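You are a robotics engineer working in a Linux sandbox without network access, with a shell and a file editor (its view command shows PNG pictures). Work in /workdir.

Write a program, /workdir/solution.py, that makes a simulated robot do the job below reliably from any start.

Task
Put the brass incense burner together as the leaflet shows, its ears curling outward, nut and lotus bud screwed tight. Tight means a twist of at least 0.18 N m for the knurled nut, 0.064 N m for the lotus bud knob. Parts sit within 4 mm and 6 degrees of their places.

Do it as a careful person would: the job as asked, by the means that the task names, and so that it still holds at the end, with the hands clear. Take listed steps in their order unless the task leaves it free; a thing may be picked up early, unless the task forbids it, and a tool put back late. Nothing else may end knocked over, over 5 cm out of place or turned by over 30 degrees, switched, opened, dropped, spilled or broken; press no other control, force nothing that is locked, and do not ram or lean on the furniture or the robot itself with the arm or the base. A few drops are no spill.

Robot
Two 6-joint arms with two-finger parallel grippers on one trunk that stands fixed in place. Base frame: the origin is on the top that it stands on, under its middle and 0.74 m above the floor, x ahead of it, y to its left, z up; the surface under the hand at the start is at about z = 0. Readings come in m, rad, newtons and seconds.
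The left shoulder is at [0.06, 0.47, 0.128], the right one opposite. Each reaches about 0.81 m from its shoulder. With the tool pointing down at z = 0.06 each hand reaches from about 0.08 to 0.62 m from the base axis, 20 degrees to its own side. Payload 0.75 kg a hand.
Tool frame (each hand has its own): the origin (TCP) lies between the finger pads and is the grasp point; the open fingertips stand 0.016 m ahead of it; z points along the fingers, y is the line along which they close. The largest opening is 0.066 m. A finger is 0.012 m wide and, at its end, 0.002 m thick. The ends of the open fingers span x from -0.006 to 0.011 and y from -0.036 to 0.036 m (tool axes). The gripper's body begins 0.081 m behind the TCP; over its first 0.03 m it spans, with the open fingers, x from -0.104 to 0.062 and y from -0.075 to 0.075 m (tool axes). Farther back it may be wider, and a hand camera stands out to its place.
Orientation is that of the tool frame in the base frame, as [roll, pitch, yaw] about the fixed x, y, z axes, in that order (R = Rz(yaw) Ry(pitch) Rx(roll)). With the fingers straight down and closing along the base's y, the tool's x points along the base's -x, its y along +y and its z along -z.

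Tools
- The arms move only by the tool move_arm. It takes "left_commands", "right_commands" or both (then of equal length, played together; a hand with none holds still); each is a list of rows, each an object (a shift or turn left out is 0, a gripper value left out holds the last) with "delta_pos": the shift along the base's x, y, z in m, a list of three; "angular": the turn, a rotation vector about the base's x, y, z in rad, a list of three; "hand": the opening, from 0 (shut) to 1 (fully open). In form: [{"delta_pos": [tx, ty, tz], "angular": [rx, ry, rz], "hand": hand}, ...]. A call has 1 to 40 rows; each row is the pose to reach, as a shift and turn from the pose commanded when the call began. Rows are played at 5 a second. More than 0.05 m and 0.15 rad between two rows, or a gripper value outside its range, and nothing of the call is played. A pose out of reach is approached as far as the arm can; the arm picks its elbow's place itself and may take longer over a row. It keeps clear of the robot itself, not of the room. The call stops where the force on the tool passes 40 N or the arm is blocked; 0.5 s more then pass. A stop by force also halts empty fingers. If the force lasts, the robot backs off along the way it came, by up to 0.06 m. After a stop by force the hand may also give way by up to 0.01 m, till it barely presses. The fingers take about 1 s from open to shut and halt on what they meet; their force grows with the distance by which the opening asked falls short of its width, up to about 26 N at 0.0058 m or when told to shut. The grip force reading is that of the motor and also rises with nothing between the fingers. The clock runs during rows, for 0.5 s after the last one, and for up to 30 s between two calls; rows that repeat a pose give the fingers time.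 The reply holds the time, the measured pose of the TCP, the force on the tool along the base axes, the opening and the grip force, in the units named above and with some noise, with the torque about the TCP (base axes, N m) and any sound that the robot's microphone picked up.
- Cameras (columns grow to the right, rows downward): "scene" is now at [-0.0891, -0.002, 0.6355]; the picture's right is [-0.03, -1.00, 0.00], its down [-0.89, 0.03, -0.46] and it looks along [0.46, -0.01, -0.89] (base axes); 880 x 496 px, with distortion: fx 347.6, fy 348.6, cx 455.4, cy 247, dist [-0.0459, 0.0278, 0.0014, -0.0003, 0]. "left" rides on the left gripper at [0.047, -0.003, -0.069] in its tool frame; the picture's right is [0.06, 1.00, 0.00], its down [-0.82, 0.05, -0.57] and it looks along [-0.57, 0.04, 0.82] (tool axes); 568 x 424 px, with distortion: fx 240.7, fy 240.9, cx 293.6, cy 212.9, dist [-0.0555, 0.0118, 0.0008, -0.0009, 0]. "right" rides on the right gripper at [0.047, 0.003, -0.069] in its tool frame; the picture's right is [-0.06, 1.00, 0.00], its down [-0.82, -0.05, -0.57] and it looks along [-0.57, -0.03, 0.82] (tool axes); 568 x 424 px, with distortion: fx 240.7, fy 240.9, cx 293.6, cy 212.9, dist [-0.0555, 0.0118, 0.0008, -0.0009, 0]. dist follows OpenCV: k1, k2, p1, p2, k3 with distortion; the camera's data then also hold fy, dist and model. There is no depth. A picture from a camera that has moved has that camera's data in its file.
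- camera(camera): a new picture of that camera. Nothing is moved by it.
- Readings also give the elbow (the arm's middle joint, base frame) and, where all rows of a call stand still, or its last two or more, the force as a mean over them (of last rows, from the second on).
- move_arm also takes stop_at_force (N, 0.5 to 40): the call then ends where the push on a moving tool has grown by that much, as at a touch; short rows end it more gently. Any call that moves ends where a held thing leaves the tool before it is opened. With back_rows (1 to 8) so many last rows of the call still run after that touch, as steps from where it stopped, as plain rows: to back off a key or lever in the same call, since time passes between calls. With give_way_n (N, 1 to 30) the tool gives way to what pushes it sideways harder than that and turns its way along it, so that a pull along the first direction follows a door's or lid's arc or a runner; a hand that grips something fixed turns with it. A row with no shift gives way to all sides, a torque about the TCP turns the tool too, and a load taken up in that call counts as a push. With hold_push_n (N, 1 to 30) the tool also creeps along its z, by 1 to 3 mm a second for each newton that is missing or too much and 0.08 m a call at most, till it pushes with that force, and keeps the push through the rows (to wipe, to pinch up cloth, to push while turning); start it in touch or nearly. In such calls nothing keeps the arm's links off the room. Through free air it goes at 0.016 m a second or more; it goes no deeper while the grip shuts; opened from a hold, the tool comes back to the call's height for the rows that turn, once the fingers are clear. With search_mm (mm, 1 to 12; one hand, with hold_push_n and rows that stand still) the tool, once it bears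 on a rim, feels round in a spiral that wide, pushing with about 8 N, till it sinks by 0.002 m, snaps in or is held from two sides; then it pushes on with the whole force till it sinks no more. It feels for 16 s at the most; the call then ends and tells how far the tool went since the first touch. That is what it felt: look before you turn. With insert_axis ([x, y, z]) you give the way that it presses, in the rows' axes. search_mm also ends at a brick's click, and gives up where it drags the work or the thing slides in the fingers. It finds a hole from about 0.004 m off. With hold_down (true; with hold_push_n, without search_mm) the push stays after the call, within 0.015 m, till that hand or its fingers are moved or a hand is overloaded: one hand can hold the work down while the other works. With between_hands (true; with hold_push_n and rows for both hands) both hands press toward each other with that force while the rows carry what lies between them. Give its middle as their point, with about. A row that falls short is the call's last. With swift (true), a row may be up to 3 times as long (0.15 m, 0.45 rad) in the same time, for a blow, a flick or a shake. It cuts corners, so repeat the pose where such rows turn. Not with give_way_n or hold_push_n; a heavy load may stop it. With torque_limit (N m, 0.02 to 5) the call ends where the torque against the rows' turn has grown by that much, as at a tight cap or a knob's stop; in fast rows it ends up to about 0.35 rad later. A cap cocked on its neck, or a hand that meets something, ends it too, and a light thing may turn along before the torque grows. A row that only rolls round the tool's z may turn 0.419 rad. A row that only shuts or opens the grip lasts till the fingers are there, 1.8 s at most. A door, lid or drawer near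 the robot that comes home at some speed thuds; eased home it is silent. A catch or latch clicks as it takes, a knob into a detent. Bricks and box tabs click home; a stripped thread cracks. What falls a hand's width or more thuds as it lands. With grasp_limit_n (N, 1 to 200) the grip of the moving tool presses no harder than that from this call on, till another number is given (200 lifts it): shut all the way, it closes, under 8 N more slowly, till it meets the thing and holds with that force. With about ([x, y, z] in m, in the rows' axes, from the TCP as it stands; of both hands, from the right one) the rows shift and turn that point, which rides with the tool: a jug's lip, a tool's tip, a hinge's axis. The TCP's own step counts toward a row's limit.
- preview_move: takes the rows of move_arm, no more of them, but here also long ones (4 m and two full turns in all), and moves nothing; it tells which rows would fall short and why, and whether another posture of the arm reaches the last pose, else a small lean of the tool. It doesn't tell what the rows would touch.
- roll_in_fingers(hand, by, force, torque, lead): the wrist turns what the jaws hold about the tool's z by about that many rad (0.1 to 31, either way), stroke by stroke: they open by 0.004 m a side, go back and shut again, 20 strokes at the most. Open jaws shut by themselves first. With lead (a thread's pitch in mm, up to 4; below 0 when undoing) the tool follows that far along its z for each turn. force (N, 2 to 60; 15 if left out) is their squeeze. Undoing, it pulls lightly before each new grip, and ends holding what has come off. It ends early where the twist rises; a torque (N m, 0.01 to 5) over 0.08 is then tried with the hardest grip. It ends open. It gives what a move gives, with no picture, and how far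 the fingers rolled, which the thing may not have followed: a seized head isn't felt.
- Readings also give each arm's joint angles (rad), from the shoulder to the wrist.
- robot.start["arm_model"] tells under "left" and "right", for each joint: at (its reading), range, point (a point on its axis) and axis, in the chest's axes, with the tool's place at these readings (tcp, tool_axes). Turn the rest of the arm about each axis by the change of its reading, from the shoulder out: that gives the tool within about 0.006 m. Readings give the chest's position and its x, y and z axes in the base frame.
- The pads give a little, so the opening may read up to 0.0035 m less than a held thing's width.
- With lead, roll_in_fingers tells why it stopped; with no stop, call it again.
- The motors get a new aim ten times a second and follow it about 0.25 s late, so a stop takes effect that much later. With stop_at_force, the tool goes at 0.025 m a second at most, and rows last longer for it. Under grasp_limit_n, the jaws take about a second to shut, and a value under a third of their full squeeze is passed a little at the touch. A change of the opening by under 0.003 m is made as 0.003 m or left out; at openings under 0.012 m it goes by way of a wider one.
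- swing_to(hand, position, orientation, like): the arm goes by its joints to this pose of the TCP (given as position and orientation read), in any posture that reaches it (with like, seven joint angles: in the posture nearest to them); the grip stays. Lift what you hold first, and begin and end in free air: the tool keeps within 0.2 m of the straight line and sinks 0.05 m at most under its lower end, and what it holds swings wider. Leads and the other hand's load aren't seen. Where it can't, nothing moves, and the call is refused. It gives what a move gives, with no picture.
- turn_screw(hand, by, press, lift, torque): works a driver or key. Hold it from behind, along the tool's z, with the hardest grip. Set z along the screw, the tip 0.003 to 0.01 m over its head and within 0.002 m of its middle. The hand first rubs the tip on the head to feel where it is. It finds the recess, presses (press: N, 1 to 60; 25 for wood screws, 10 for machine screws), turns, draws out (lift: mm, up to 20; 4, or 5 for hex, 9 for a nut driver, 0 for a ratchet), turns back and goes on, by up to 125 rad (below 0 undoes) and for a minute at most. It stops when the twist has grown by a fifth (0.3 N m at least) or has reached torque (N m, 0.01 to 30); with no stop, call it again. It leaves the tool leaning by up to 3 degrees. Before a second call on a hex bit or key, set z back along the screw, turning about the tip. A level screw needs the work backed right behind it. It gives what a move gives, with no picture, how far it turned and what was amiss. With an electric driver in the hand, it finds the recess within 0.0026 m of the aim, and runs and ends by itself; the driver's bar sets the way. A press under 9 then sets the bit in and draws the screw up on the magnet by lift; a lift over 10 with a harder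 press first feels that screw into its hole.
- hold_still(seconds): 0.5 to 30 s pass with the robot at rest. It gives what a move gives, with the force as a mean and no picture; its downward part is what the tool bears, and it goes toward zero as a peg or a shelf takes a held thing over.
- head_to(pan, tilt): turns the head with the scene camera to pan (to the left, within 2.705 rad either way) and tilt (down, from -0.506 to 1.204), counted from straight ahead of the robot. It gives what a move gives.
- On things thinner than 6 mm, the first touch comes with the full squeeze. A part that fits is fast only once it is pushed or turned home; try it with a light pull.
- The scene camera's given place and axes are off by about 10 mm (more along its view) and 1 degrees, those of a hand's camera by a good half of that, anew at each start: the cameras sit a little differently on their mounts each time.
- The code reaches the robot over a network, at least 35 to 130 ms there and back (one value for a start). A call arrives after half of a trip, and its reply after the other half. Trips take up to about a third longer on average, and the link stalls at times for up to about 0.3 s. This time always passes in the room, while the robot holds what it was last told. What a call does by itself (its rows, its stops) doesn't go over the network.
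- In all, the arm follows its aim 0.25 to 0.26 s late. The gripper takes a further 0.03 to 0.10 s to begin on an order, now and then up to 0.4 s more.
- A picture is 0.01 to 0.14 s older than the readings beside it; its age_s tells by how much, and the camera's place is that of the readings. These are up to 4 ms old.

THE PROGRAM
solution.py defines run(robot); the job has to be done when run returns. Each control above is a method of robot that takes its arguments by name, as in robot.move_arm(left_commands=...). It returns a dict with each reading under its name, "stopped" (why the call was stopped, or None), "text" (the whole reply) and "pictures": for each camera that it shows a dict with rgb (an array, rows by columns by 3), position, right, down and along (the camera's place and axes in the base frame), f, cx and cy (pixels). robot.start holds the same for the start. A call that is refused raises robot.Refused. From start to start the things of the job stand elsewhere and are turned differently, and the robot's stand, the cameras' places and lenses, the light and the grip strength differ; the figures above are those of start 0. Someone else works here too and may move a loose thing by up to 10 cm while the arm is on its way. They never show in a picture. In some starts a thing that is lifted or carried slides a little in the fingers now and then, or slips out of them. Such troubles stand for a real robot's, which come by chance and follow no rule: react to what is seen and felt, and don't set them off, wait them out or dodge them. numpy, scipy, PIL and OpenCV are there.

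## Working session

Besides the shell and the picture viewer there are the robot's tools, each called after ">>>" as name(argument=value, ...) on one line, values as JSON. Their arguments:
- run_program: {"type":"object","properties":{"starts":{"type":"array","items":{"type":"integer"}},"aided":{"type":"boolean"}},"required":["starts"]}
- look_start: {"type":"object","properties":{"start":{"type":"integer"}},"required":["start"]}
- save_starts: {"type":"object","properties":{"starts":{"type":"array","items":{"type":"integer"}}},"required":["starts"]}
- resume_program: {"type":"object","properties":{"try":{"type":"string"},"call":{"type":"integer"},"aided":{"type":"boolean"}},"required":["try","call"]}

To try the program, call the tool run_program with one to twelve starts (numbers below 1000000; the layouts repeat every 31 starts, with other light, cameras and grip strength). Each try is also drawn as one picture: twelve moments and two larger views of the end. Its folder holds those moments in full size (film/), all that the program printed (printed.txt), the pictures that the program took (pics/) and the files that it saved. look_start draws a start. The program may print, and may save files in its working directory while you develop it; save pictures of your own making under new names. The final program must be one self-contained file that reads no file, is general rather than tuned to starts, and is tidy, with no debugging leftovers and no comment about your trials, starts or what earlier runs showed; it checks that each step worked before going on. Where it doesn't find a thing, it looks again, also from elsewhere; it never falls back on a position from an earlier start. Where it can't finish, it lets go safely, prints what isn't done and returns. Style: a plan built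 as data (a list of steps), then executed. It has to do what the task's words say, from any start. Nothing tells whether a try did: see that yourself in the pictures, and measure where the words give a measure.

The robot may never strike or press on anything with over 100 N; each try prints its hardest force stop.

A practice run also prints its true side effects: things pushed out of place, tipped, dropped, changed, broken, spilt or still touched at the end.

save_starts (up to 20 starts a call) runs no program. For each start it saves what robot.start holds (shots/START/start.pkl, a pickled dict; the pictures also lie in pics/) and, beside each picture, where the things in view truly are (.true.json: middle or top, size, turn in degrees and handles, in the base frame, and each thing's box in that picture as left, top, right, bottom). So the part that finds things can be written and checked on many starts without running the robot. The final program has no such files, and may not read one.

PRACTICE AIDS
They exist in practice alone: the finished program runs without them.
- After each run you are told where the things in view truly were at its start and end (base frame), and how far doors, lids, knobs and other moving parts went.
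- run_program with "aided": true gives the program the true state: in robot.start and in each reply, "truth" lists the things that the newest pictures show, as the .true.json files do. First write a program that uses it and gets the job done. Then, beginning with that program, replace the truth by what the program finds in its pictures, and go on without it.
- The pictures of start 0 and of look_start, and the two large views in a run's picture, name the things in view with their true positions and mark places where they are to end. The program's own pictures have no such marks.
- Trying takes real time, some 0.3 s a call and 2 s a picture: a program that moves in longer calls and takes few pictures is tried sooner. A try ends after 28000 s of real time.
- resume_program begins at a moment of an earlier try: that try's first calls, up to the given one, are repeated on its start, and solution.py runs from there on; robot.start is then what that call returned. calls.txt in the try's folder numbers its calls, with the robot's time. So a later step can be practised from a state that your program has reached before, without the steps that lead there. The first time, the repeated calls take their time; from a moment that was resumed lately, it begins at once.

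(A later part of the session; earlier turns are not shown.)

```bash
cd /workdir; cat src/g_arm.py src/h_grips.py src/i_plan.py
```

```text
# ---------------------------------------------------------------- the arms

UPPER_ARM, FOREARM, HAND, ELBOW_OFFSET = 0.30588, 0.2999, 0.1997, 0.196
JOINT_LOW = np.array([-3.0, -1.7, 0.42, -2.7, 0.25, -2.95])
JOINT_HIGH = np.array([3.0, 1.2, 2.92, 2.7, 2.1, 2.95])
JOINT_SAG = np.array([0, 23, 6, 0, 2, 0]) * 1e-3
JOINT_PLAY = np.array([4, 21, 10, 4, 6, 4]) * 1e-3
JOINT_DOUBT = np.r_[[25] * 6, 15, 15, 20, [4] * 6] * 1e-3
FULL_OPENING = 0.066


def between(a, b, shares):
    """Poses on the straight way from a to b."""
    vector = turn_vector(b[:3, :3] @ a[:3, :3].T)
    return np.array([pose(a[:3, 3] + share * (b - a)[:3, 3], turn(share * vector) @ a[:3, :3]) for share in shares])


def gap(a, b):
    """The distance and the angle between two poses."""
    return np.linalg.norm((a - b)[:3, 3]), np.linalg.norm(turn_vector(a[:3, :3] @ b[:3, :3].T))


def within_limits(postures):
    return bool(((postures > JOINT_LOW - 0.12) & (postures < JOINT_HIGH + 0.08)).all())


class Arm:
    """One arm: its kinematics, and moves that allow for the friction and sag of its soft joints."""

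    def __init__(self, robot, side, belief):
        self.robot, self.side, self.belief = robot, side, belief
        self.shoulder = place(ARM_BASES[side], [0, 0, 0.128])
        self.errors, self.slot = np.zeros(15), belief.enrol(self, np.diag(JOINT_DOUBT ** 2))
        self.sag, self.play, self.way = JOINT_SAG.copy(), JOINT_PLAY.copy(), np.zeros(6)
        self.friction_doubt = np.array([np.diag([0.012, 0.3 * play]) ** 2 for play in JOINT_PLAY])
        self.reading = self.load = None
        self.read(robot.start)
        self.command, self.learnt_at = self.forward(self.reading - self.sag), self.reading
        self.mount = inverse(self.read_tool) @ camera_pose(robot.start["pictures"][side])
        self.camera = Body(belief)
        self.camera.put(self, self.mount, spread(5, 0.5))

    def links(self, q):
        """The frames at the six joints; the last is the tool's."""
        frame, out = pose(self.shoulder), []
        upper = UPPER_ARM * about(1, ELBOW_OFFSET)[:, 2]
        for k, (axis, length) in enumerate([(2, 0 * UP), (1, 0 * UP), (1, upper), (2, FOREARM * UP), (1, 0 * UP), (2, HAND * UP)]):
            frame = frame @ pose(length, about(axis, q[..., k]))
            out.append(frame)
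        return out

    def forward(self, q):
        return self.links(q)[-1]

    def backward(self, frames):
        """Joint angles for tool poses, with the elbow up and the wrist bent down."""
        wrist = place(frames, [0, 0, -HAND]) - self.shoulder
        cosine = ((wrist ** 2).sum(-1) - UPPER_ARM ** 2 - FOREARM ** 2) / (2 * UPPER_ARM * FOREARM)
        bend = np.arccos(np.clip(cosine, -1, 1))
        waist = np.arctan2(wrist[..., 1], wrist[..., 0])
        lean = (np.arctan2(np.hypot(wrist[..., 0], wrist[..., 1]), wrist[..., 2])
                - np.arctan2(FOREARM * np.sin(bend), UPPER_ARM + FOREARM * np.cos(bend)))
        rest = np.swapaxes(about(2, waist) @ about(1, lean + bend), -1, -2) @ frames[..., :3, :3]
        return np.stack([waist, lean - ELBOW_OFFSET, bend + ELBOW_OFFSET, np.arctan2(rest[..., 1, 2], rest[..., 0, 2]),
                         np.arccos(np.clip(rest[..., 2, 2], -1, 1)), np.arctan2(rest[..., 2, 1], -rest[..., 2, 0])], -1)

    def error_terms(self, q):
        """How the true joint angles depart from the read ones: by fixed offsets, by flexing, and by a local rest."""
        links = self.links(q)
        flex = np.zeros((6, 3))
        for k, joint in enumerate((1, 2, 4)):
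            flex[joint, k] = np.cross(place(links[5], [0, 0, -0.1]) - links[joint][:3, 3], -UP) @ links[joint][:3, 1]
        return np.c_[np.eye(6), flex / [0.5, 0.3, 0.1], np.eye(6)]

    def slope(self, point):
        """How all errors shift a point that rides with the tool, and turn it."""
        axes = [(frame[:3, axis], frame[:3, 3]) for frame, axis in zip(self.links(self.posture), (2, 1, 1, 2, 1, 2))]
        by_joint = np.array([np.r_[np.cross(axis, point - at), axis] for axis, at in axes]).T
        return self.belief.columns(self.slot, by_joint @ self.error_terms(self.reading))

    def correct(self, change):
        self.errors = self.errors + change

    def unsettle(self, keep):
        """Forgets a share of the local errors, as after a move or a change of load."""
        self.errors[9:] *= keep
        self.belief.loosen(slice(self.slot.start + 9, self.slot.stop), np.diag(JOINT_DOUBT[9:] ** 2) * (1 - keep ** 2), keep)

    @property
    def posture(self):
        return self.reading + self.error_terms(self.reading) @ self.errors

    @property
    def frame(self):
        return self.forward(self.posture)

    def note(self, read_tool):
        before, self.read_tool, self.reading = self.reading, read_tool, self.backward(read_tool)
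        if before is not None:
            self.unsettle(np.exp(-np.linalg.norm(self.reading - before) / 1.5))

    def read(self, reply):
        self.note(pose(reply[self.side + "_position"], Rotation.from_euler("xyz", reply[self.side + "_orientation"]).as_matrix()))
        self.width, self.reply = reply[self.side + "_gripper_width"], reply

    def view(self, stuff="brass"):
        picture = self.robot.camera(camera=self.side)["pictures"][self.side]
        self.note(camera_pose(picture) @ inverse(self.mount))
        return View(picture, self.camera.frame, stuff, fingers(self.width).at(self.frame) if stuff == "brass" else None)

    def restate(self):
        """Gives the command anew as a whole pose. Rows only shift it, so this is how it gets known exactly."""
        self.command = self.forward(self.reading - self.sag)
        self.read(self.robot.swing_to(hand=self.side, position=self.command[:3, 3].tolist(),
                                      orientation=Rotation.from_matrix(self.command[:3, :3]).as_euler("xyz").tolist(),
                                      like=list(self.reply[self.side + "_joint angles"])))

    def send(self, frames, opening=None, **options):
        """Plays commanded poses as rows. Tells whether all of them ran."""
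        hand = {} if opening is None else {"hand": float(np.clip(opening / FULL_OPENING, 0, 1))}
        for first in range(0, len(frames), 40):
            rows, vector = [], np.zeros(3)
            for frame in frames[first:first + 40]:
                short = turn_vector(frame[:3, :3] @ self.command[:3, :3].T)
                vector = min(short, short - 2 * np.pi * unit(short), key=lambda other: np.linalg.norm(other - vector))
                rows.append({"delta_pos": (frame - self.command)[:3, 3].tolist(), "angular": vector.tolist(), **hand})
            self.read(self.robot.move_arm(**{self.side + "_commands": rows}, **options))
            self.command = frames[first + len(rows) - 1]
            if self.reply["stopped"] or "out of reach" in self.reply["text"]:
                stopped = self.reply
                self.restate()
                self.reply = stopped
                return False
        return True

    def follow(self, postures, opening=None, free=True):
        """Goes through true postures, each joint commanded as far past its goal as its friction holds it back."""
        last, commands, moved = self.reading, [self.backward(self.command)], np.zeros(6, bool)
        for posture in postures:
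            goal = posture - self.error_terms(posture) @ self.errors
            moving = abs(goal - last) > 0.001
            self.way = np.where(moving, np.sign(goal - last), self.way)
            last, moved = np.where(moving, goal, last), moved | moving
            commands.append(np.where(moving, goal - self.sag + self.way * self.play, commands[-1]))
        frames = []
        for a, b in zip(commands, commands[1:]):
            distance, angle = gap(self.forward(a), self.forward(b))
            frames += list(self.forward(np.linspace(a, b, int(max(distance / 0.04, angle / 0.125)) + 2)[1:]))
        if not self.send(frames + frames[-1:], opening):
            raise Trouble(f"the {self.side} arm was stopped: {self.reply['stopped'] or 'out of reach'}")
        if free:
            self.learn_friction(self.reading - last, moved * self.way)

    def learn_friction(self, miss, way):
        """A small Kalman filter per joint for its sag and for the half width of its friction."""
        travel, self.learnt_at = np.linalg.norm(self.reading - self.learnt_at), self.reading
        self.friction_doubt[:, 0, 0] += (0.3 * JOINT_PLAY + 0.002) ** 2 * (min(travel, 1) + 0.03)
        self.friction_doubt[:, 1, 1] += (0.1 * JOINT_PLAY) ** 2 * (min(travel, 1) + 0.03)
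        slope = np.c_[abs(way), -way]
        shared = np.einsum("jab,jb->ja", self.friction_doubt, slope)
        gain = shared / ((shared * slope).sum(1) + 0.002 ** 2)[:, None]
        self.friction_doubt -= gain[:, :, None] * shared[:, None]
        self.sag, self.play = self.sag + gain[:, 0] * miss, np.maximum(self.play + gain[:, 1] * miss, 0)

    def line(self, goal, step=0.02, opening=None, free=True):
        """Moves the tool straight to a pose, by rows of this length."""
        distance, angle = gap(self.frame, goal)
        count = int(max(distance / step, angle / 0.1)) + 1
        postures = self.backward(between(self.frame, goal, np.arange(1, count + 1) / count))
        if not within_limits(postures):
            raise Trouble(f"the {self.side} arm does not reach there")
        self.follow(postures, opening, free)

    def settle(self, goal, within=MM, step=0.02):
        """Moves to a pose in free air, and corrects until the tool is over it."""
        for _ in range(4):
            self.line(goal, step)
            if np.linalg.norm((self.frame - goal)[:3, 3] * [1, 1, 0.4]) < within:
                return

    def open_to(self, opening, **options):
        self.send([self.command] * 2, opening, **options)

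    def ease(self, opening=None):
        """Takes back whatever push the command still holds, so that the arm stays put when it lets go."""
        self.send([self.forward(self.reading - self.sag)] * 2, opening)

    def twist(self, to, step=0.4, **options):
        """Rolls the wrist to an angle. Tells whether it got there."""
        by = to - self.backward(self.command)[5]
        return self.send(self.command @ pose(rotation=about(2, np.linspace(0, by, int(abs(by) / step) + 2)[1:])), **options)

# ---------------------------------------------------------------- how each part lies and is held

def tool_at(position, yaw, pitch=0.0):
    """The tool pointing down, or by pitch toward yaw; it closes across that direction."""
    return pose(position, about(2, yaw) @ about(1, np.pi - pitch))


@dataclass
class Grip:
    frame: np.ndarray
    width: float
    opening: float
    cost: float


def grips(point, width, pitches, yaws=(0,), depth=8, aside=2, room=26, cost=0.0, best=0):
    """Grips that put a point of the part (mm) between the pads, this far ahead of the TCP and beside it."""
    return [Grip(tool_at(np.array(point) * MM, np.radians(yaw), np.radians(pitch)) @ pose([-aside * MM, 0, -depth * MM]),
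                 width * MM, min((width + room) * MM, FULL_OPENING), cost + min(abs(pitch - best) / 45, 1) ** 2)
            for yaw in yaws for pitch in pitches]


def rim_grips():
    return [Grip(pose(rotation=about(2, np.radians(angle))) @ grip.frame, grip.width, grip.opening, grip.cost)
            for angle in (45, 68, 90, 112, 135) for grip in grips((48.1, 0, 51), 3.8, (-25, 0, 25), (90, -90), room=24)]


class Kind:
    """A sort of part: its shape, its symmetry, the ways it can lie on the table, and its grips."""

    def __init__(self, shape, symmetry, grip_list, rests=(np.eye(4),), fallen=()):
        self.shape, self.grips, self.rests, self.fallen = shape, grip_list, list(rests), list(fallen)
        self.round = symmetry > 2
        self.spins = pose(rotation=about(2, np.arange(symmetry) * 2 * np.pi / symmetry))

    def yaws(self, rest, count):
        """The turns about the upright that make a difference to this way of lying."""
        return np.arange(1 if self.round and abs(rest[2, 2]) > 0.99 else count) * 2 * np.pi / count


def small_part_grips(height, width, length):
    """From above on the axis for screwing, at a slant for standing it up, and by its ends where there is no room."""
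    by_ends = pose(length / 2 * MM * UP, about(0, np.pi / 2))
    return (grips((0, 0, height), width, [0], depth=5, aside=0)
            + grips((0, 0, height), width, (-135, -112, -90, -68, -46, -40, 45, 51, 57, 68, 90, 112, 135), depth=9)
            + [Grip(by_ends @ grip.frame, grip.width, grip.opening, 3) for grip in grips((0, 0, 0), length, [0], room=20)])


LEANS = (-30, -15, 0, 15, 30, 45)
KINDS = {
    "foot": Kind(FOOT, 16, grips((0, 0, 62), 8, LEANS, room=30)),
    "bowl": Kind(BOWL, 2, rim_grips()),
    "stand": Kind(STAND, 2, []),
    "neck": Kind(NECK, 16, grips((0, 0, 21), 57, LEANS)),
    "lid": Kind(LID, 16, grips((0, 0, 57), 22, LEANS)),
    "cup": Kind(CUP, 16, grips((0, 0, 32), 55, LEANS[:-1])),
    "stem": Kind(STEM, 16, grips((0, 0, 18), 50.4, LEANS, depth=5)),
    "nut": Kind(NUT, 16, small_part_grips(28.5, 26.6, 39), [lying(13.3, 19.5), np.eye(4)]),
    "bud": Kind(BUD, 16, small_part_grips(18.5, 27, 41), [lying(13.3, 21), np.eye(4)]),
    "ear": Kind(EAR, 1, grips((2, 0, 38), 7.6, (-45, *LEANS), depth=6) + grips((2, 0, 38), 7.6, (-45, *LEANS), [180], depth=6, cost=1.5), []),
}


class Thing(Body):
    """A part, or the ears' stand: its parent is what it sits on, or the arm that holds it."""

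    def __init__(self, belief, name):
        super().__init__(belief)
        self.name, self.kind = name, KINDS[name.split()[-1]]
        self.shape, self.grip, self.failed = self.kind.shape, None, []
        self.inspected, self.seated = True, False

    @property
    def middle(self):
        return place(self.frame, self.shape.middle)

    @property
    def solid(self):
        return self.shape.at(self.frame)

    @property
    def root(self):
        return self.parent.root if isinstance(self.parent, Thing) else self

    @property
    def on_burner(self):
        return self.parent is not None and self.root.name == "foot" and not self.grip

    @property
    def freedom(self):
        """How it may have moved unseen."""
        if self.grip:
            return spread([2.5, 1, 3], [3, 5, 3])
        if self.parent:
            return spread(1.5, [1.5, 1.5, 3])
        return spread([5, 5, 0.5], [0.3, 0.3, 6])

    def lay(self, frame, shift, rotation):
        self.put(None, frame, spread([shift, shift, 0.3], [0.2, 0.2, rotation]))

# ---------------------------------------------------------------- keeping clear, and choosing grips and ways

FINGER_POINTS = np.array([(x, side * y, z) for z, x0, x1, thick in ((15, -3, 9, 3), (-5, -10, 14, 8), (-30, -18, 20, 18), (-58, -27, 28, 28))
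                          for x in (x0, x1) for y in (0, thick) for side in (1, -1)]) * MM
FINGER_SIDES = np.tile([[0, 0.5, 0], [0, -0.5, 0]], (len(FINGER_POINTS) // 2, 1))
HAND_POINTS = np.array([(x, y, -81) for x in (-35, 40) for y in (-75, -38, 0, 38, 75)]
                       + [(x, y, -111) for x in (-35, 40) for y in (-75, 75)] + [(0, -75, -81), (0, 75, -81)]
                       + [(x, y, z) for y in (-25, 25) for x, z in ((-70, -85), (-104, -85), (-115, -125), (58, -60), (62, -81),
                                                                   (62, -110), (40, -160), (-60, -160), (30, -210), (-30, -210))]) * MM
ROBOT_COLUMNS = np.array([(0, 0, 0.05, 0.06), *[(x, 0, 0.04, 0.8) for x in (0, -0.05, -0.1)],
                          *[(x, y, radius, top) for y in (-0.47, 0.47)
                            for x, radius, top in ((0.06, 0.112, 0.008), (0.06, 0.075, 0.085), (0.06, 0.05, 0.17), (-0.08, 0.08, 0.05))]])
SPOTS = np.array([(x, y, 0) for x in np.arange(0.0, 0.5, 0.025) for y in np.arange(-0.45, 0.451, 0.025)])
BACK_OFF = 0.04
HOP_COST = 3.0
ELBOW_ROOM = 0.19
JOINT_STEP = np.array([0.06, 0.06, 0.07, 0.1, 0.1, 0.11])


def columns_of(shape):
    """Upright cylinders (x, y, radius, top) that cover a shape."""
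    found = []
    for hull in shape.hulls:
        centre = (hull.min(0) + hull.max(0))[:2] / 2
        found.append((*centre, max(np.linalg.norm(hull[:, :2] - centre, axis=1).max(), 0.012), hull[:, 2].max()))
    kept = []
    for x, y, radius, top in sorted(found, key=lambda column: -column[2] - column[3]):
        if not any(np.hypot(x - a, y - b) + radius < r + 5 * MM and top < t + 3 * MM for a, b, r, t in kept):
            kept.append((x, y, radius, top))
    return np.array(kept)


def clearance(points, columns):
    """For each set of points, its least distance from the columns."""
    least = np.full(points.shape[:-2], np.inf)
    for x, y, radius, top in columns:
        distance = np.maximum(np.hypot(points[..., 0] - x, points[..., 1] - y) - radius, points[..., 2] - top)
        least = np.minimum(least, distance.min(-1))
    return least


def room_at(spots, columns):
    return clearance(spots[:, None] - UP, columns)


def arm_clearance(arm, postures, opening, columns, touchable=()):
    """How far hand and forearm keep from table and columns; the fingers may go among the touchable ones."""
    links = arm.links(postures)
    hand = place(links[5], HAND_POINTS)
    tips = place(links[5], FINGER_POINTS + FINGER_SIDES * np.asarray(opening)[..., None, None])
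    forearm = place(links[3], np.outer([0, -0.07, -0.14, -0.21, -0.28], UP))
    return np.min([clearance(hand, [*columns, *touchable]), hand[..., 2].min(-1) + 3 * MM, clearance(tips, columns) + 4 * MM,
                   3 * tips[..., 2].min(-1) + 8 * MM, clearance(forearm, [*columns, *touchable]) - 0.03], 0)


def tight_cost(room):
    return np.where(room < 6 * MM, np.inf, (np.maximum(0.03 - room, 0) / 0.012) ** 2)


def posture_cost(q):
    margin = np.minimum(q - JOINT_LOW, JOINT_HIGH - q)
    cost = (np.maximum(1 - margin / [0.2, 0.2, 0.6, 0.5, 0.3, 0.4], 0) ** 2).sum(-1) + 0.03 * q[..., 5] ** 2 + 0.15 * q[..., 3] ** 2
    return np.where(margin.min(-1) < 0.04, np.inf, cost)


def backed_off(tools, distance=BACK_OFF):
    """Where the hand waits before it takes a thing, and after it has let go."""
    return shifted(tools, unit(UP - tools[..., :3, 2]) * distance)


def cheapest(index, costs, size):
    """The least cost for each value of the index."""
    out = np.full(size, np.inf)
    np.minimum.at(out, index, costs)
    return out


@dataclass
class Options:
    """Ways to hold a thing: in which of the poses asked, by which arm and grip, spun to which frame, at what cost."""
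    state: np.ndarray
    hold: np.ndarray
    frame: np.ndarray
    cost: np.ndarray


@dataclass
class Move:
    """One carry: who holds the thing how, its frame before and after, and whether that is its goal."""
    arm: Arm
    grip: Grip
    start: np.ndarray
    end: np.ndarray
    final: bool
    cost: float


class Planner:
    """Chooses arm and grip and, where one grip cannot do it all, the places to set a thing down on the way."""

    def __init__(self, arms, thing, columns, burner):
        self.arms, self.thing, self.columns, self.burner = arms, thing, list(columns), list(burner)
        self.grips = thing.kind.grips + ([thing.grip] if thing.grip else [])
        self.holds = [(arm, grip) for arm in arms for grip in self.grips]

    def options(self, frames, lift=0.04, on_burner=False, upright=False):
        held = np.array([grip.frame for grip in self.grips])
        opening, extra = np.array([(grip.opening, grip.cost) for grip in self.grips]).T
        spun = frames[:, None] @ self.thing.kind.spins
        upward = np.einsum("sni,gij->sngj", spun[..., 2, :3], held[:, :3, :3])
        state, spin, grip = np.nonzero((upward[..., 2] < (-0.99 if upright else -0.5)) & (abs(upward[..., 1]) < 0.25))
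        tools, found = spun[state, spin] @ held[grip], []
        obstacles = (self.columns, self.burner) if on_burner else (self.columns + self.burner, [])
        for k, arm in enumerate(self.arms):
            postures = arm.backward(np.array([tools, backed_off(tools), shifted(tools, lift * UP)]))
            cost = posture_cost(postures).max(0) + extra[grip]
            ok = np.isfinite(cost)
            cost[ok] += tight_cost(arm_clearance(arm, postures[0, ok], opening[grip[ok]], *obstacles))
            ok = np.isfinite(cost)
            found.append((state[ok], k * len(held) + grip[ok], spun[state[ok], spin[ok]], cost[ok]))
        return Options(*map(np.concatenate, zip(*found)))

    def starts(self):
        """The ways to take the thing from where it is; those near a grip that failed cost more."""
        thing = self.thing
        if thing.grip:
            hold = (self.arms.index(thing.parent) + 1) * len(self.grips) - 1
            return Options(np.zeros(1, int), np.array([hold]), thing.frame[None], np.zeros(1))
        starts = self.options(thing.frame[None], on_burner=thing.on_burner)
        for k, (hold, frame) in enumerate(zip(starts.hold, starts.frame)):
            arm, grip = self.holds[hold]
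            starts.cost[k] += 3 * sum(arm is other and gap(frame @ grip.frame, tool)[1] < 0.3 for other, tool in thing.failed)
        return starts

    def direct_costs(self, goals, lift):
        """For each goal on the burner, the cost of carrying the thing there in one grip."""
        starts, ends = self.starts(), self.options(goals, lift, on_burner=True)
        return cheapest(ends.state, ends.cost + cheapest(starts.hold, starts.cost, len(self.holds))[ends.hold], len(goals))

    def rests(self):
        """Poses on free spots of the table, and what each costs."""
        kind = self.thing.kind
        lies = np.array([pose(rotation=about(2, yaw)) @ rest for rest in kind.rests for yaw in kind.yaws(rest, 8)])
        room = room_at(SPOTS, self.columns + self.burner) - np.linalg.norm(place(lies, kind.shape.corners)[..., :2], axis=2).max()
        cost = tight_cost(room - 6 * MM) + abs(SPOTS[:, 1]) + 10 * np.maximum(0.08 - room, 0)
        if self.burner:
            cost += 60 * np.maximum(ELBOW_ROOM - np.linalg.norm(SPOTS[:, :2] - self.burner[0][:2], axis=1), 0)
        spots = np.argsort(cost + 4 * abs(SPOTS[:, 1]))[:min(np.isfinite(cost).sum(), 1500 // len(lies))]
        return (pose(SPOTS[spots])[:, None] @ lies).reshape(-1, 4, 4), np.repeat(cost[spots], len(lies))

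    def choose(self, goals, costs, **manner):
        """The first move on the cheapest way to one of the goals."""
        starts, ends = self.starts(), self.options(goals, **manner)
        hold, frame, cost = ends.hold, ends.frame, ends.cost + costs[ends.state]
        onward = cheapest(hold, cost, len(self.holds))
        if self.thing.kind.rests and not (starts.cost + onward[starts.hold] < 1.5 * HOP_COST).any():
            frames, spot_costs = self.rests()
            rests = self.options(frames)
            retaken = rests.cost + np.array([np.inf if grip is self.thing.grip else 0 for _, grip in self.holds])[rests.hold]
            for _ in range(3):
                further = cheapest(rests.state, retaken + onward[rests.hold], len(frames)) + spot_costs + HOP_COST
                via = rests.cost + further[rests.state]
                onward = np.minimum(onward, cheapest(rests.hold, via, len(self.holds)))
            hold, frame, cost = np.r_[hold, rests.hold], np.r_[frame, rests.frame], np.r_[cost, via]
        total = starts.cost + onward[starts.hold]
        if not np.isfinite(total).any():
            raise Trouble(f"no way to bring the {self.thing.name} to its place")
        first = total.argmin()
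        last = np.where(hold == starts.hold[first], cost, np.inf).argmin()
        return Move(*self.holds[starts.hold[first]], starts.frame[first], frame[last], last < len(ends.hold), total[first])


def route(arm, goal, opening, columns):
    """True postures that take the arm, and what it holds, to a pose past all columns."""
    def raised(frame, height):
        return np.clip(arm.backward(shifted(frame, max(height - frame[2, 3], 0) * UP)), JOINT_LOW + 0.05, JOINT_HIGH - 0.05)

    start, best = arm.frame, (np.inf, None)
    load = place(arm.load.local, arm.load.shape.corners[::3]) if arm.load else np.zeros((1, 3))
    for height in (0, 0.1, 0.13, 0.16, 0.19, 0.22, 0.26, 0.3, 0.34):
        first, last = raised(start, height), raised(goal, height)
        middle = (first + last) / 2
        drawn_in = arm.backward(tool_at(arm.shoulder * [1, 1, 0] + [0.28 * np.cos(middle[0]), 0.28 * np.sin(middle[0]), height],
                                        middle[0] - middle[5]))
        for corners in ([first, last], [first, middle + [0, -0.25, 0.3, 0, -0.05, 0], last], [first, drawn_in, last]):
            corners = [arm.posture, *corners, arm.backward(goal)]
            postures = np.concatenate([np.linspace(a, b, int((abs(b - a) / JOINT_STEP).max()) + 2)[1:]
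                                       for a, b in zip(corners, corners[1:]) if abs(b - a).max() > 0.005] or [corners[-1:]])
            carried = place(arm.forward(postures), load)
            room = np.min([arm_clearance(arm, postures, opening, columns), clearance(carried, columns), carried[..., 2].min(-1)], 0)
            cost = 0.05 * len(postures) + 3 * height + ((np.maximum(0.03 - room, 0) / 0.012) ** 3).sum()
            if cost < best[0] and within_limits(postures):
                best = cost, postures
    if best[1] is None:
        raise Trouble(f"the {arm.side} arm finds no way there")
    return best[1]
```

```bash
cd /workdir; cat src/j_world.py src/l_main.py tools/devrig.py
```

```text
# ---------------------------------------------------------------- seeing where things are

LARGE_TO_SMALL = ("foot", "bowl", "stand", "neck", "lid", "cup", "stem", "nut", "bud")
GOOD_FIT = 0.25
PARKING = {"left": np.array([0.28, 0.42, 0.24]), "right": np.array([0.28, -0.42, 0.24])}


class World:
    """The arms and the things, and the looking that keeps track of them."""

    def __init__(self, robot):
        self.robot, self.belief = robot, Belief()
        self.arms = [Arm(robot, side, self.belief) for side in ARM_BASES]
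        self.things = {name: Thing(self.belief, name) for name in (*LARGE_TO_SMALL, "first ear", "second ear")}
        for name, local in zip(("first ear", "second ear"), IN_STAND):
            self.things[name].put(self.things["stand"], local, spread([0.6, 0.6, 0.3], 1.5))
        self.head = robot.start["head pan, tilt"]
        self.scene_mount, self.leaflet, self.missing = None, np.zeros((0, 4)), []

    def known(self):
        return [thing for thing in self.things.values() if thing.root.local is not None]

    def columns(self, things):
        return [column for thing in things for column in columns_of(thing.solid)]

    def obstacles(self, *without):
        """Columns for all that stands on the table: those of everything else, and those of the burner."""
        things = [thing for thing in self.known() if thing not in without and not thing.grip]
        burner = [thing for thing in things if thing.root.name == "foot"]
        loose = [thing for thing in things if thing not in burner]
        return [*ROBOT_COLUMNS, *self.leaflet, *self.columns(loose)], self.columns(burner)

    def planner(self, thing):
        return Planner(self.arms, thing, *self.obstacles(thing))

    def travel(self, arm, goal, opening=None):
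        loose, burner = self.obstacles()
        arm.follow(route(arm, goal, opening or arm.width, loose + burner), opening)

    def is_parked(self, arm):
        return np.linalg.norm(arm.frame[:3, 3] - PARKING[arm.side]) < 0.05

    def park(self, arm):
        spot = PARKING[arm.side]
        if not self.is_parked(arm):
            keep = arm.load and shifted(arm.frame, spot - arm.frame[:3, 3])
            self.travel(arm, keep if keep is not None and np.isfinite(posture_cost(arm.backward(keep))) else tool_at(spot, 0))

    # ------------------------------------------------------------ close looks

    def calibrate(self, arm):
        """Finds how the hand's camera sits, from where it sees its own fingers."""
        view = arm.view("robot")
        fit = Fit(view, FingerOutline(arm.width), arm.frame, spread(6, 0.5)).run()
        if fit.quality > 0.3:
            departure, noise = fit.evidence()
            point = arm.frame[:3, 3]
            self.belief.update(arm.slope(point) - arm.camera.slope(point), departure, noise + spread(0.4, 0.5))
        return fit.quality > 0.3

    def neighbours(self, thing, riders=False):
        near = [other.solid for other in self.known() if other is not thing and not (riders and other.root is thing)
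                and (other.grip or np.linalg.norm((other.middle - thing.middle)[:2]) < 0.11)]
        return sum(near[1:], near[0]) if near else None

    def sight_line(self, arm, thing):
        """How all errors show in the thing's pose as this hand's camera sees it."""
        return thing.slope(thing.middle) - arm.camera.slope(thing.middle)

    def fit(self, arm, view, thing, **search):
        loose = thing.own_slope(thing.middle)
        covariance = 1.5 * self.belief.doubt(self.sight_line(arm, thing)) + loose @ thing.freedom @ loose.T + spread(1, 1)
        return Fit(view, thing.shape, thing.frame, covariance, self.neighbours(thing)).run(**search)

    def evidence(self, thing, fit):
        """A fit's departure and its noise; the model's own faults show most in distance, and in a small part's tilt."""
        departure, noise = fit.evidence()
        sight = np.r_[thing.middle - fit.view.eye, 0, 0, 0]
        size = np.linalg.norm(thing.shape.corners - thing.shape.middle, axis=1).max()
        return departure, noise + spread(0.25, 0.04 / size) + 0.008 ** 2 * np.outer(sight, sight)

    def learn(self, arm, thing, fit):
        """Takes in a fit; one that surprises means that the thing has moved, or that the fit is wrong."""
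        slope = self.sight_line(arm, thing)
        departure, noise = self.evidence(thing, fit)
        surprise = self.belief.surprise(slope, departure, noise)
        if surprise > 20:
            if fit.quality < GOOD_FIT + 0.1:
                return False
            self.belief.loosen(thing.slot, thing.freedom * min(surprise / 60, 1))
            if not thing.grip:
                arm.unsettle(0.9)
        self.belief.update(slope, departure, noise)
        return True

    def look(self, arm, *things):
        """Fits these things in a new picture of the hand's camera. Returns those that were seen."""
        view, seen = arm.view(), []
        for thing in things:
            view.frame, view.screen = arm.camera.frame, fingers(arm.width).at(arm.frame)
            fit = self.fit(arm, view, thing)
            if fit.quality > GOOD_FIT and fit.count > 25 and self.learn(arm, thing, fit):
                seen.append(thing)
        return seen

    def lose(self, thing):
        """Notes a thing as one to look for, and returns the trouble to raise."""
        if thing not in self.missing:
            self.missing.append(thing)
        return Trouble(f"the {thing.name} is not where it was")

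    def see(self, arm, *things):
        seen = self.look(arm, *things)
        for thing in things:
            if thing not in seen:
                raise self.lose(thing.root)

    def shows(self, arm, tool, things):
        """How many edge points of these things the hand's camera would see from a pose."""
        view = View(self.robot.start["pictures"][arm.side], tool @ arm.camera.local)
        screen = fingers(arm.width).at(tool)
        screen = screen + arm.load.shape.at(tool @ arm.load.local) if arm.load else screen
        points = np.concatenate([thing.solid.edges(view.eye, 5 * MM)[0] for thing in things])
        return (view.is_open(view.pixels(points)) * (screen.last_hit(points, unit(view.eye - points)) < 0)).sum()

    def go_to_see(self, point, arms=None):
        """Brings a hand over a point on the table, and returns its arm."""
        tools = np.array([tool_at(point, yaw, pitch) @ pose([-0.03, 0, -0.085])
                          for yaw in np.arange(12) * np.pi / 6 for pitch in (-0.3, 0, 0.3, 0.6)])
        loose, burner = self.obstacles()
        costs = []
        for arm in arms or self.arms:
            postures = arm.backward(tools)
            room = arm_clearance(arm, postures, FULL_OPENING, loose + burner)
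            costs.append(posture_cost(postures) + tight_cost(room - 0.015) + 100 * bool(arm.load))
        if not np.isfinite(costs).any():
            raise Trouble("no hand gets there to look")
        k, best = np.unravel_index(np.argmin(costs), np.shape(costs))
        arm = self.take_turn((arms or self.arms)[k])
        self.travel(arm, tools[best], None if arm.load else FULL_OPENING)
        return arm

    def take_turn(self, arm):
        """Only one arm is over the table at a time."""
        for other in self.arms:
            if other is not arm:
                self.park(other)
        return arm

    def inspect(self, thing):
        """Tells from close by which way a small part lies, and whether it is that part or its look-alike."""
        arm = self.go_to_see(thing.middle)
        view, middle, fits = arm.view(), thing.middle, []
        covariance = 1.5 * self.belief.doubt(self.sight_line(arm, thing)) + spread([5, 5, 1], [1, 1, 25])
        alike = [self.things[name] for name in ("nut", "bud") if thing.name in ("nut", "bud") and not self.things[name].inspected]
        for other in alike or [thing]:
            for rest in other.kind.rests + other.kind.fallen:
                for yaw in other.kind.yaws(rest, 4):
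                    frame = pose(rotation=about(2, yaw + heading(thing.frame @ pose(rotation=about(2, np.pi / 2))))) @ rest
                    frame = shifted(frame, (middle - place(frame, other.shape.middle)) * [1, 1, 0])
                    fit = Fit(view, other.shape, frame, covariance, self.neighbours(thing))
                    fits.append((fit.run(4, np.radians([-30, 0, 30])), other, frame))
        fit, other, frame = max(fits, key=lambda found: found[0].merit)
        if fit.quality < GOOD_FIT:
            raise self.lose(thing)
        if other is not thing:
            thing.lay(other.frame, 5, 30)
        frame = turned(frame, fit.departure(fit.frame)[5] * UP, place(frame, other.shape.middle))
        other.lay(frame, 5, 10)
        other.inspected = True
        fit.expected = frame
        self.learn(arm, other, fit)

    # ------------------------------------------------------------ surveys of the table

    def scene_view(self, pan=0.0):
        """A picture of the head's camera, whose place is corrected by the robot's own base plates."""
        if pan:
            self.robot.head_to(pan=self.head[0] + pan, tilt=min(self.head[1], 1.2))
        picture = self.robot.camera(camera="scene")["pictures"]["scene"]
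        if pan:
            self.robot.head_to(pan=self.head[0], tilt=min(self.head[1], 1.2))
        frame = camera_pose(picture)
        if self.scene_mount is None:
            others = sum((TURRET.at(base) for base in ARM_BASES.values()), Shape(box(-60, 0, 60, 61, 62)))
            fit = Fit(View(picture, stuff="robot"), LANDMARKS, np.eye(4), spread([10, 10, 16], 0.9), others).run()
            self.scene_mount = inverse(frame) @ inverse(fit.frame) @ frame
        return View(picture, frame @ self.scene_mount)

    def viewpoints(self):
        for arm in self.arms:
            self.park(arm)
        for pan in (0, 0.5, -0.5):
            yield self.scene_view(pan)
        for x, y in ((0.3, 0.1), (0.3, -0.1), (0.12, 0.2), (0.12, -0.2), (0.35, 0.3), (0.35, -0.3)):
            yield self.go_to_see(np.array([x, y, 0.17])).view()

    def note_leaflet(self, middle, back, half):
        along = np.outer(np.linspace(-half + 0.02, half - 0.02, 9), [-back[1], back[0]])
        self.leaflet = [(*point, radius, top) for behind, radius, top in ((0.035, 0.04, 0.13), (0.09, 0.065, 0.27))
                        for point in middle + behind * back + along]

    def note_gone(self, survey):
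        """A thing has gone where the bare table shows in its place."""
        for thing in self.known():
            if thing.parent is None and survey.bare_share(thing.shape, thing.frame) > 0.75:
                self.lose(thing)

    def take_stock(self):
        self.note_gone(Survey(self.scene_view()))
        self.find()

    def find(self):
        """Looks over the table, from one place after another, until all that is missing is found."""
        for view in self.viewpoints() if self.missing else ():
            survey = Survey(view)
            if survey.leaflet and not len(self.leaflet):
                self.note_leaflet(*survey.leaflet)
            for thing in self.known():
                if thing.root not in self.missing:
                    survey.explain(thing.shape, thing.frame)
            self.missing = [thing for thing in self.missing if not self.pick_out(survey, thing)]
            if not self.missing:
                return
        if self.missing:
            raise Trouble(f"the {self.missing[0].name} is not to be seen")

    def pick_out(self, survey, thing):
        riders = [other for other in self.things.values() if other is not thing and other.root is thing]
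        if thing.local is None:
            thing.local, first = np.eye(4), True
        else:
            first = False
        shape = sum((other.shape.at(inverse(thing.frame) @ other.frame) for other in riders), thing.shape)
        kind = KINDS["bowl"] if self.things["bowl"] in riders else thing.kind
        rests = thing.kind.rests[:1] if first or riders else thing.kind.rests + thing.kind.fallen
        found = [match for rest in rests for match in survey.candidates(shape, rest, kind.yaws(rest, 16 if kind.round else 48))]
        score, frame = max(found, key=lambda match: match[0], default=(0, None))
        if score < 0.6:
            thing.local = None if first else thing.local
            return False
        survey.explain(shape, frame)
        if riders and not first and (frame[:3, 0] @ thing.frame[:3, 0]) < 0:
            frame = frame @ HALF_TURN
        thing.lay(frame, 4, 10)
        thing.inspected = len(thing.kind.rests) == len(rests) == 1 or bool(riders)
        return True

# ---------------------------------------------------------------- the plan

def above(height, yaws=(0,)):
    return [pose(height * MM * UP, about(2, yaw)) for yaw in yaws]


ON_ROD = 60 * MM * UP
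IN_BOWL = [side @ pose([SOCKET_RADIUS * MM, 0, 19 * MM]) for side in (np.eye(4), HALF_TURN)]
NUT_ON_ROD = Step("nut", "foot", above(63.5), 16.5, 0.3, ("bowl",), thread=8.5, torque=0.18, push=3)
BUD_ON_LID = Step("bud", "lid", above(61.6), 11.4, 0.3, ("lid",), thread=7, torque=0.064, push=9)
PLAN = [
    (Work.begin, Step("parts")),
    (Work.set_out, Step("foot")),
    (Work.clear_away, Step("nut")),
    (Work.clear_away, Step("bud")),
    (Work.put_on, Step("stem", "foot", above(24), 56, 1.5, ("foot",))),
    (Work.put_on, Step("bowl", "foot", above(60, np.arange(12) * np.pi / 12), 20, 0.4, ("foot", "stem"))),
    (Work.put_on, NUT_ON_ROD),
    (Work.screw, NUT_ON_ROD),
    (Work.put_on, Step("first ear", "bowl", IN_BOWL, 20.6, 0.5, ("bowl",))),
    (Work.put_on, Step("second ear", "bowl", IN_BOWL, 20.6, 0.5, ("bowl",))),
    (Work.put_on, Step("neck", "bowl", above(49.6), 6.4, 1.2, ("bowl",))),
    (Work.put_on, Step("cup", "neck", above(6), 22, 1.0, ("neck",))),
    (Work.put_on, Step("lid", "neck", above(10.5), 31.5, 1.2, ("neck", "cup"))),
    (Work.put_on, BUD_ON_LID),
    (Work.screw, BUD_ON_LID),
]

# ---- dev only
import pickle as _pk, time as _time, traceback as _tb, copy as _cp
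np.set_printoptions(precision=1, suppress=True, linewidth=220)
class Recorder:
    def __init__(s, robot):
        s._r = robot; s.start = robot.start; s.Refused = robot.Refused; s.log = [('start', None, robot.start)]; s.truth = {}; s.notes = []; s.states = {}; s.t = 0; s.held = set()
        s._note(robot.start)
    def _note(s, r):
        s.t = r.get('t', s.t); ears = []
        for o in r.get('truth', []):
            n = o['name'].split()[-1].replace('knob', 'bud')
            if n == 'ear': ears.append(o)
            else:
                old = s.truth.get(n); s.truth[n] = o
                if old and n not in s.held and np.linalg.norm(np.subtract(old['centre'], o['centre'])) > .012: say('JUMP', n, old['centre'], o['centre'], 'tilt', o['tilt'])
        if ears: s.truth['ears'] = ears
    def __getattr__(s, name):
        f = getattr(s._r, name)
        def call(**k):
            r = f(**k); s._note(r)
            q = dict(r)
            if q.get('pictures'): q['pictures'] = {c: dict(p, rgb=None, png=cv2.imencode('.jpg', p['rgb'][..., ::-1], [cv2.IMWRITE_JPEG_QUALITY, 97, cv2.IMWRITE_JPEG_SAMPLING_FACTOR, cv2.IMWRITE_JPEG_SAMPLING_FACTOR_444])[1]) for c, p in q['pictures'].items()}
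            s.log.append((name, k, q))
            odd = [l for l in r['text'].split('\n') if ':' not in l or l.split(':')[0].strip() in ('heard', 'stopped', 'note')]
            if name != 'camera' and (r.get('stopped') or odd): say('!!', name, r.get('stopped'), odd)
            return r
        return call
    def save(s): _pk.dump(dict(log=s.log, notes=s.notes, states=s.states), open('log.pkl', 'wb')); print('\n' * 3 + ' ' * 2000)
REC = None
def say(*a): print('[%d %.0fs]' % (len(REC.log) - 1, REC.t), *a)
def true_of(th):
    if 'ear' in th.name: return min(REC.truth.get('ears', []), key=lambda o: np.linalg.norm(o['centre'] - th.middle), default=None)
    return REC.truth.get(th.name)
def true_err(th):
    o = true_of(th)
    return '' if o is None else 'err %s tilt %d' % ((th.middle - o['centre']) * 1e3, o['tilt'])
def dump(w):
    ref = lambda p: None if p is None else getattr(p, 'name', None) or p.side
    return _cp.deepcopy(dict(P=w.belief.covariance, leaflet=w.leaflet, scene=w.scene_mount, head=w.head,
        things={n: (ref(t.parent), t.local, t.inspected, t.grip and vars(t.grip), t.seated) for n, t in w.things.items()},
        arms=[({k: v for k, v in vars(a).items() if isinstance(v, (np.ndarray, float))}, a.camera.local) for a in w.arms]))
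def restore(robot, S):
    w = Work(robot); w.belief.covariance, w.leaflet, w.scene_mount, w.head = S['P'], S['leaflet'], S['scene'], S['head']
    by = {**w.things, **{a.side: a for a in w.arms}, None: None}
    for n, (p, l, i, g, *z) in S['things'].items():
        w.things[n].seated = bool(z and z[0])
        t = w.things[n]; t.parent, t.local, t.inspected, t.grip = by[p], l, i, g and Grip(**g)
        if g: t.parent.load = t
    for a, (d, c) in zip(w.arms, S['arms']): vars(a).update(d); a.camera.local = c
    return w
def mark(w, tag): REC.states[tag] = (len(REC.log) - 1, dump(w)); say('== mark', tag)
def _wrap(cls, name, before=None, after=None):
    f = getattr(cls, name)
    def g(self, *a, **k):
        if before: before(self, *a, **k)
        r = f(self, *a, **k)
        if after: after(r, self, *a, **k)
        return r
    setattr(cls, name, g)
def _fit(fit, w, arm, view, th, **k):
    d, N = w.evidence(th, fit); s = w.belief.surprise(w.sight_line(arm, th), d, N)
    REC.notes.append(dict(call=len(REC.log) - 1, name=th.name, cam=view.frame, tool=arm.frame, width=arm.width, expected=fit.expected, frame=fit.frame, q=fit.quality, n=fit.count, s=s, prior=np.linalg.inv(fit.belief),
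                          held=bool(th.grip), world={t.name: t.frame for t in w.known()}, grips=[t.name for t in w.known() if t.grip], noise=N, d=d))
    dd = fit.departure(fit.frame)
    say('   fit %s %s q %.2f n %d s %.0f' % (arm.side[0], th.name, fit.quality, fit.count, s), dd[:3] * 1e3, np.degrees(dd[3:]))
def _look(seen, w, arm, *things):
    if REC.truth and things: say('      ', ' | '.join('%s %s' % (t.name, true_err(t)) for t in things))
def trace():
    _wrap(World, 'fit', after=_fit); _wrap(World, 'look', after=_look)
    _wrap(Work, 'take', before=lambda w, th, m: say('TAKE', th.name, m.arm.side, 'pitch %.0f' % np.degrees(np.arcsin(-(m.start @ m.grip.frame)[2, 0])), 'cost %.1f' % m.cost, 'final' if m.final else 'relay'))
    _wrap(Work, 'attach', before=lambda w, arm, th, g, h: say('  gripped width %.1f' % (arm.width * 1e3), 'off', (inverse(arm.frame) @ th.frame @ h)[:3, 3] * 1e3))
    _wrap(Work, 'attach', after=lambda r, w, a, th, *x: setattr(REC, 'held', {th.name}))
    _wrap(Work, 'set_down', before=lambda w, th, f, *a: say('SET DOWN', th.name, f[:3, 3] * 1e3))
    _wrap(Work, 'fit_in', before=lambda w, st, m: say('FIT IN', st.part))
    _wrap(Work, 'lower', after=lambda r, w, arm, aim, h, lo, *a, **k: say('  lower from %.1f to %.1f: at %.1f' % (h * 1e3, lo * 1e3, r * 1e3), 'side', (arm.frame - aim)[:2, 3] * 1e3, 'F', np.array(arm.reply[arm.side + '_wrist_force'])))
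    _wrap(World, 'inspect', after=lambda r, w, th: say('inspected', th.name, true_err(th), 'yaw %.0f' % np.degrees(heading(th.frame @ pose(rotation=about(2, np.pi / 2))) - np.pi / 2), (true_of(th) or {}).get('yaw')))
    _wrap(World, 'pick_out', after=lambda r, w, sv, t: say('found', r, t.name, r and true_err(t)))
    _wrap(World, 'lose', before=lambda w, t: say('LOSE', t.name, _tb.extract_stack()[-3].name))
    _wrap(Work, 'back_out', before=lambda w: say('BACK OUT'))
    _wrap(Trouble, '__init__', before=lambda e, *a: say('TROUBLE', *a, [f.name for f in _tb.extract_stack()[-8:-2] if f.name != 'g']))
    _wrap(Work, 'fit_in', before=lambda w, st, m: mark(w, 'in ' + st.part))
    _wrap(Work, 'tighten', before=lambda w, a, st, *x: mark(w, 'tighten ' + st.part))
    _wrap(World, 'calibrate', after=lambda r, w, a: say('mount', a.side, r, (a.camera.local - a.mount)[:3, 3] * 1e3))
    _wrap(Arm, 'twist', after=lambda r, a, to, *x, **k: say('  twist', k, r, 'roll %.3f cmd %.3f' % (a.reading[5], a.backward(a.command)[5]), 'z %.1f' % (a.frame[2, 3] * 1e3), 'F', np.array(a.reply[a.side + '_wrist_force']), 'Tz %.2f' % (a.read_tool[:3, 2] @ a.reply[a.side + '_wrist_torque']), 'w %.1f' % (a.width * 1e3)))
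    _wrap(Work, 'regrip', after=lambda r, w, a, st, *x: say('  regrip', 'h %.1f' % (w.things[st.part].local[2, 3] * 1e3), 'in hand', (inverse(a.frame) @ w.things[st.part].frame)[:3, 3] * 1e3, 'w %.1f' % (a.width * 1e3), {n: (REC.truth[n]['centre'][2], REC.truth[n]['yaw']) for n in (st.part, *st.marks, 'foot') if n in REC.truth}))
def rig(robot, resume=None):
    global REC
    REC = Recorder(robot); trace()
    if resume:
        import glob
        D = _pk.load(open(glob.glob('/workdir/runs/%s*/log.pkl' % resume[0])[0], 'rb'))
        REC.start = dict(D['log'][0][2], **{k: v for k, v in robot.start.items() if k != 'pictures'}); REC.log[0] = ('start', None, REC.start)
        return restore(REC, D['states'][resume[1]][1])
    return Work(REC)
def steps(w, first=0, last=99):
    _wrap(Work, 'finish', before=lambda w: REC.save())
    try:
        for act, step in PLAN[first:last]:
            mark(w, act.__name__ + ' ' + step.part); w.perform(getattr(Work, act.__name__), step)
        say('ALL DONE')
    except Trouble: say('GIVEN UP')
    except Exception: say('CRASH', _tb.format_exc()[-900:])
    try: w.finish(); REC.camera(camera='scene')
    except Exception: say('FINISH FAILED', _tb.format_exc()[-600:])
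    REC.save()
```

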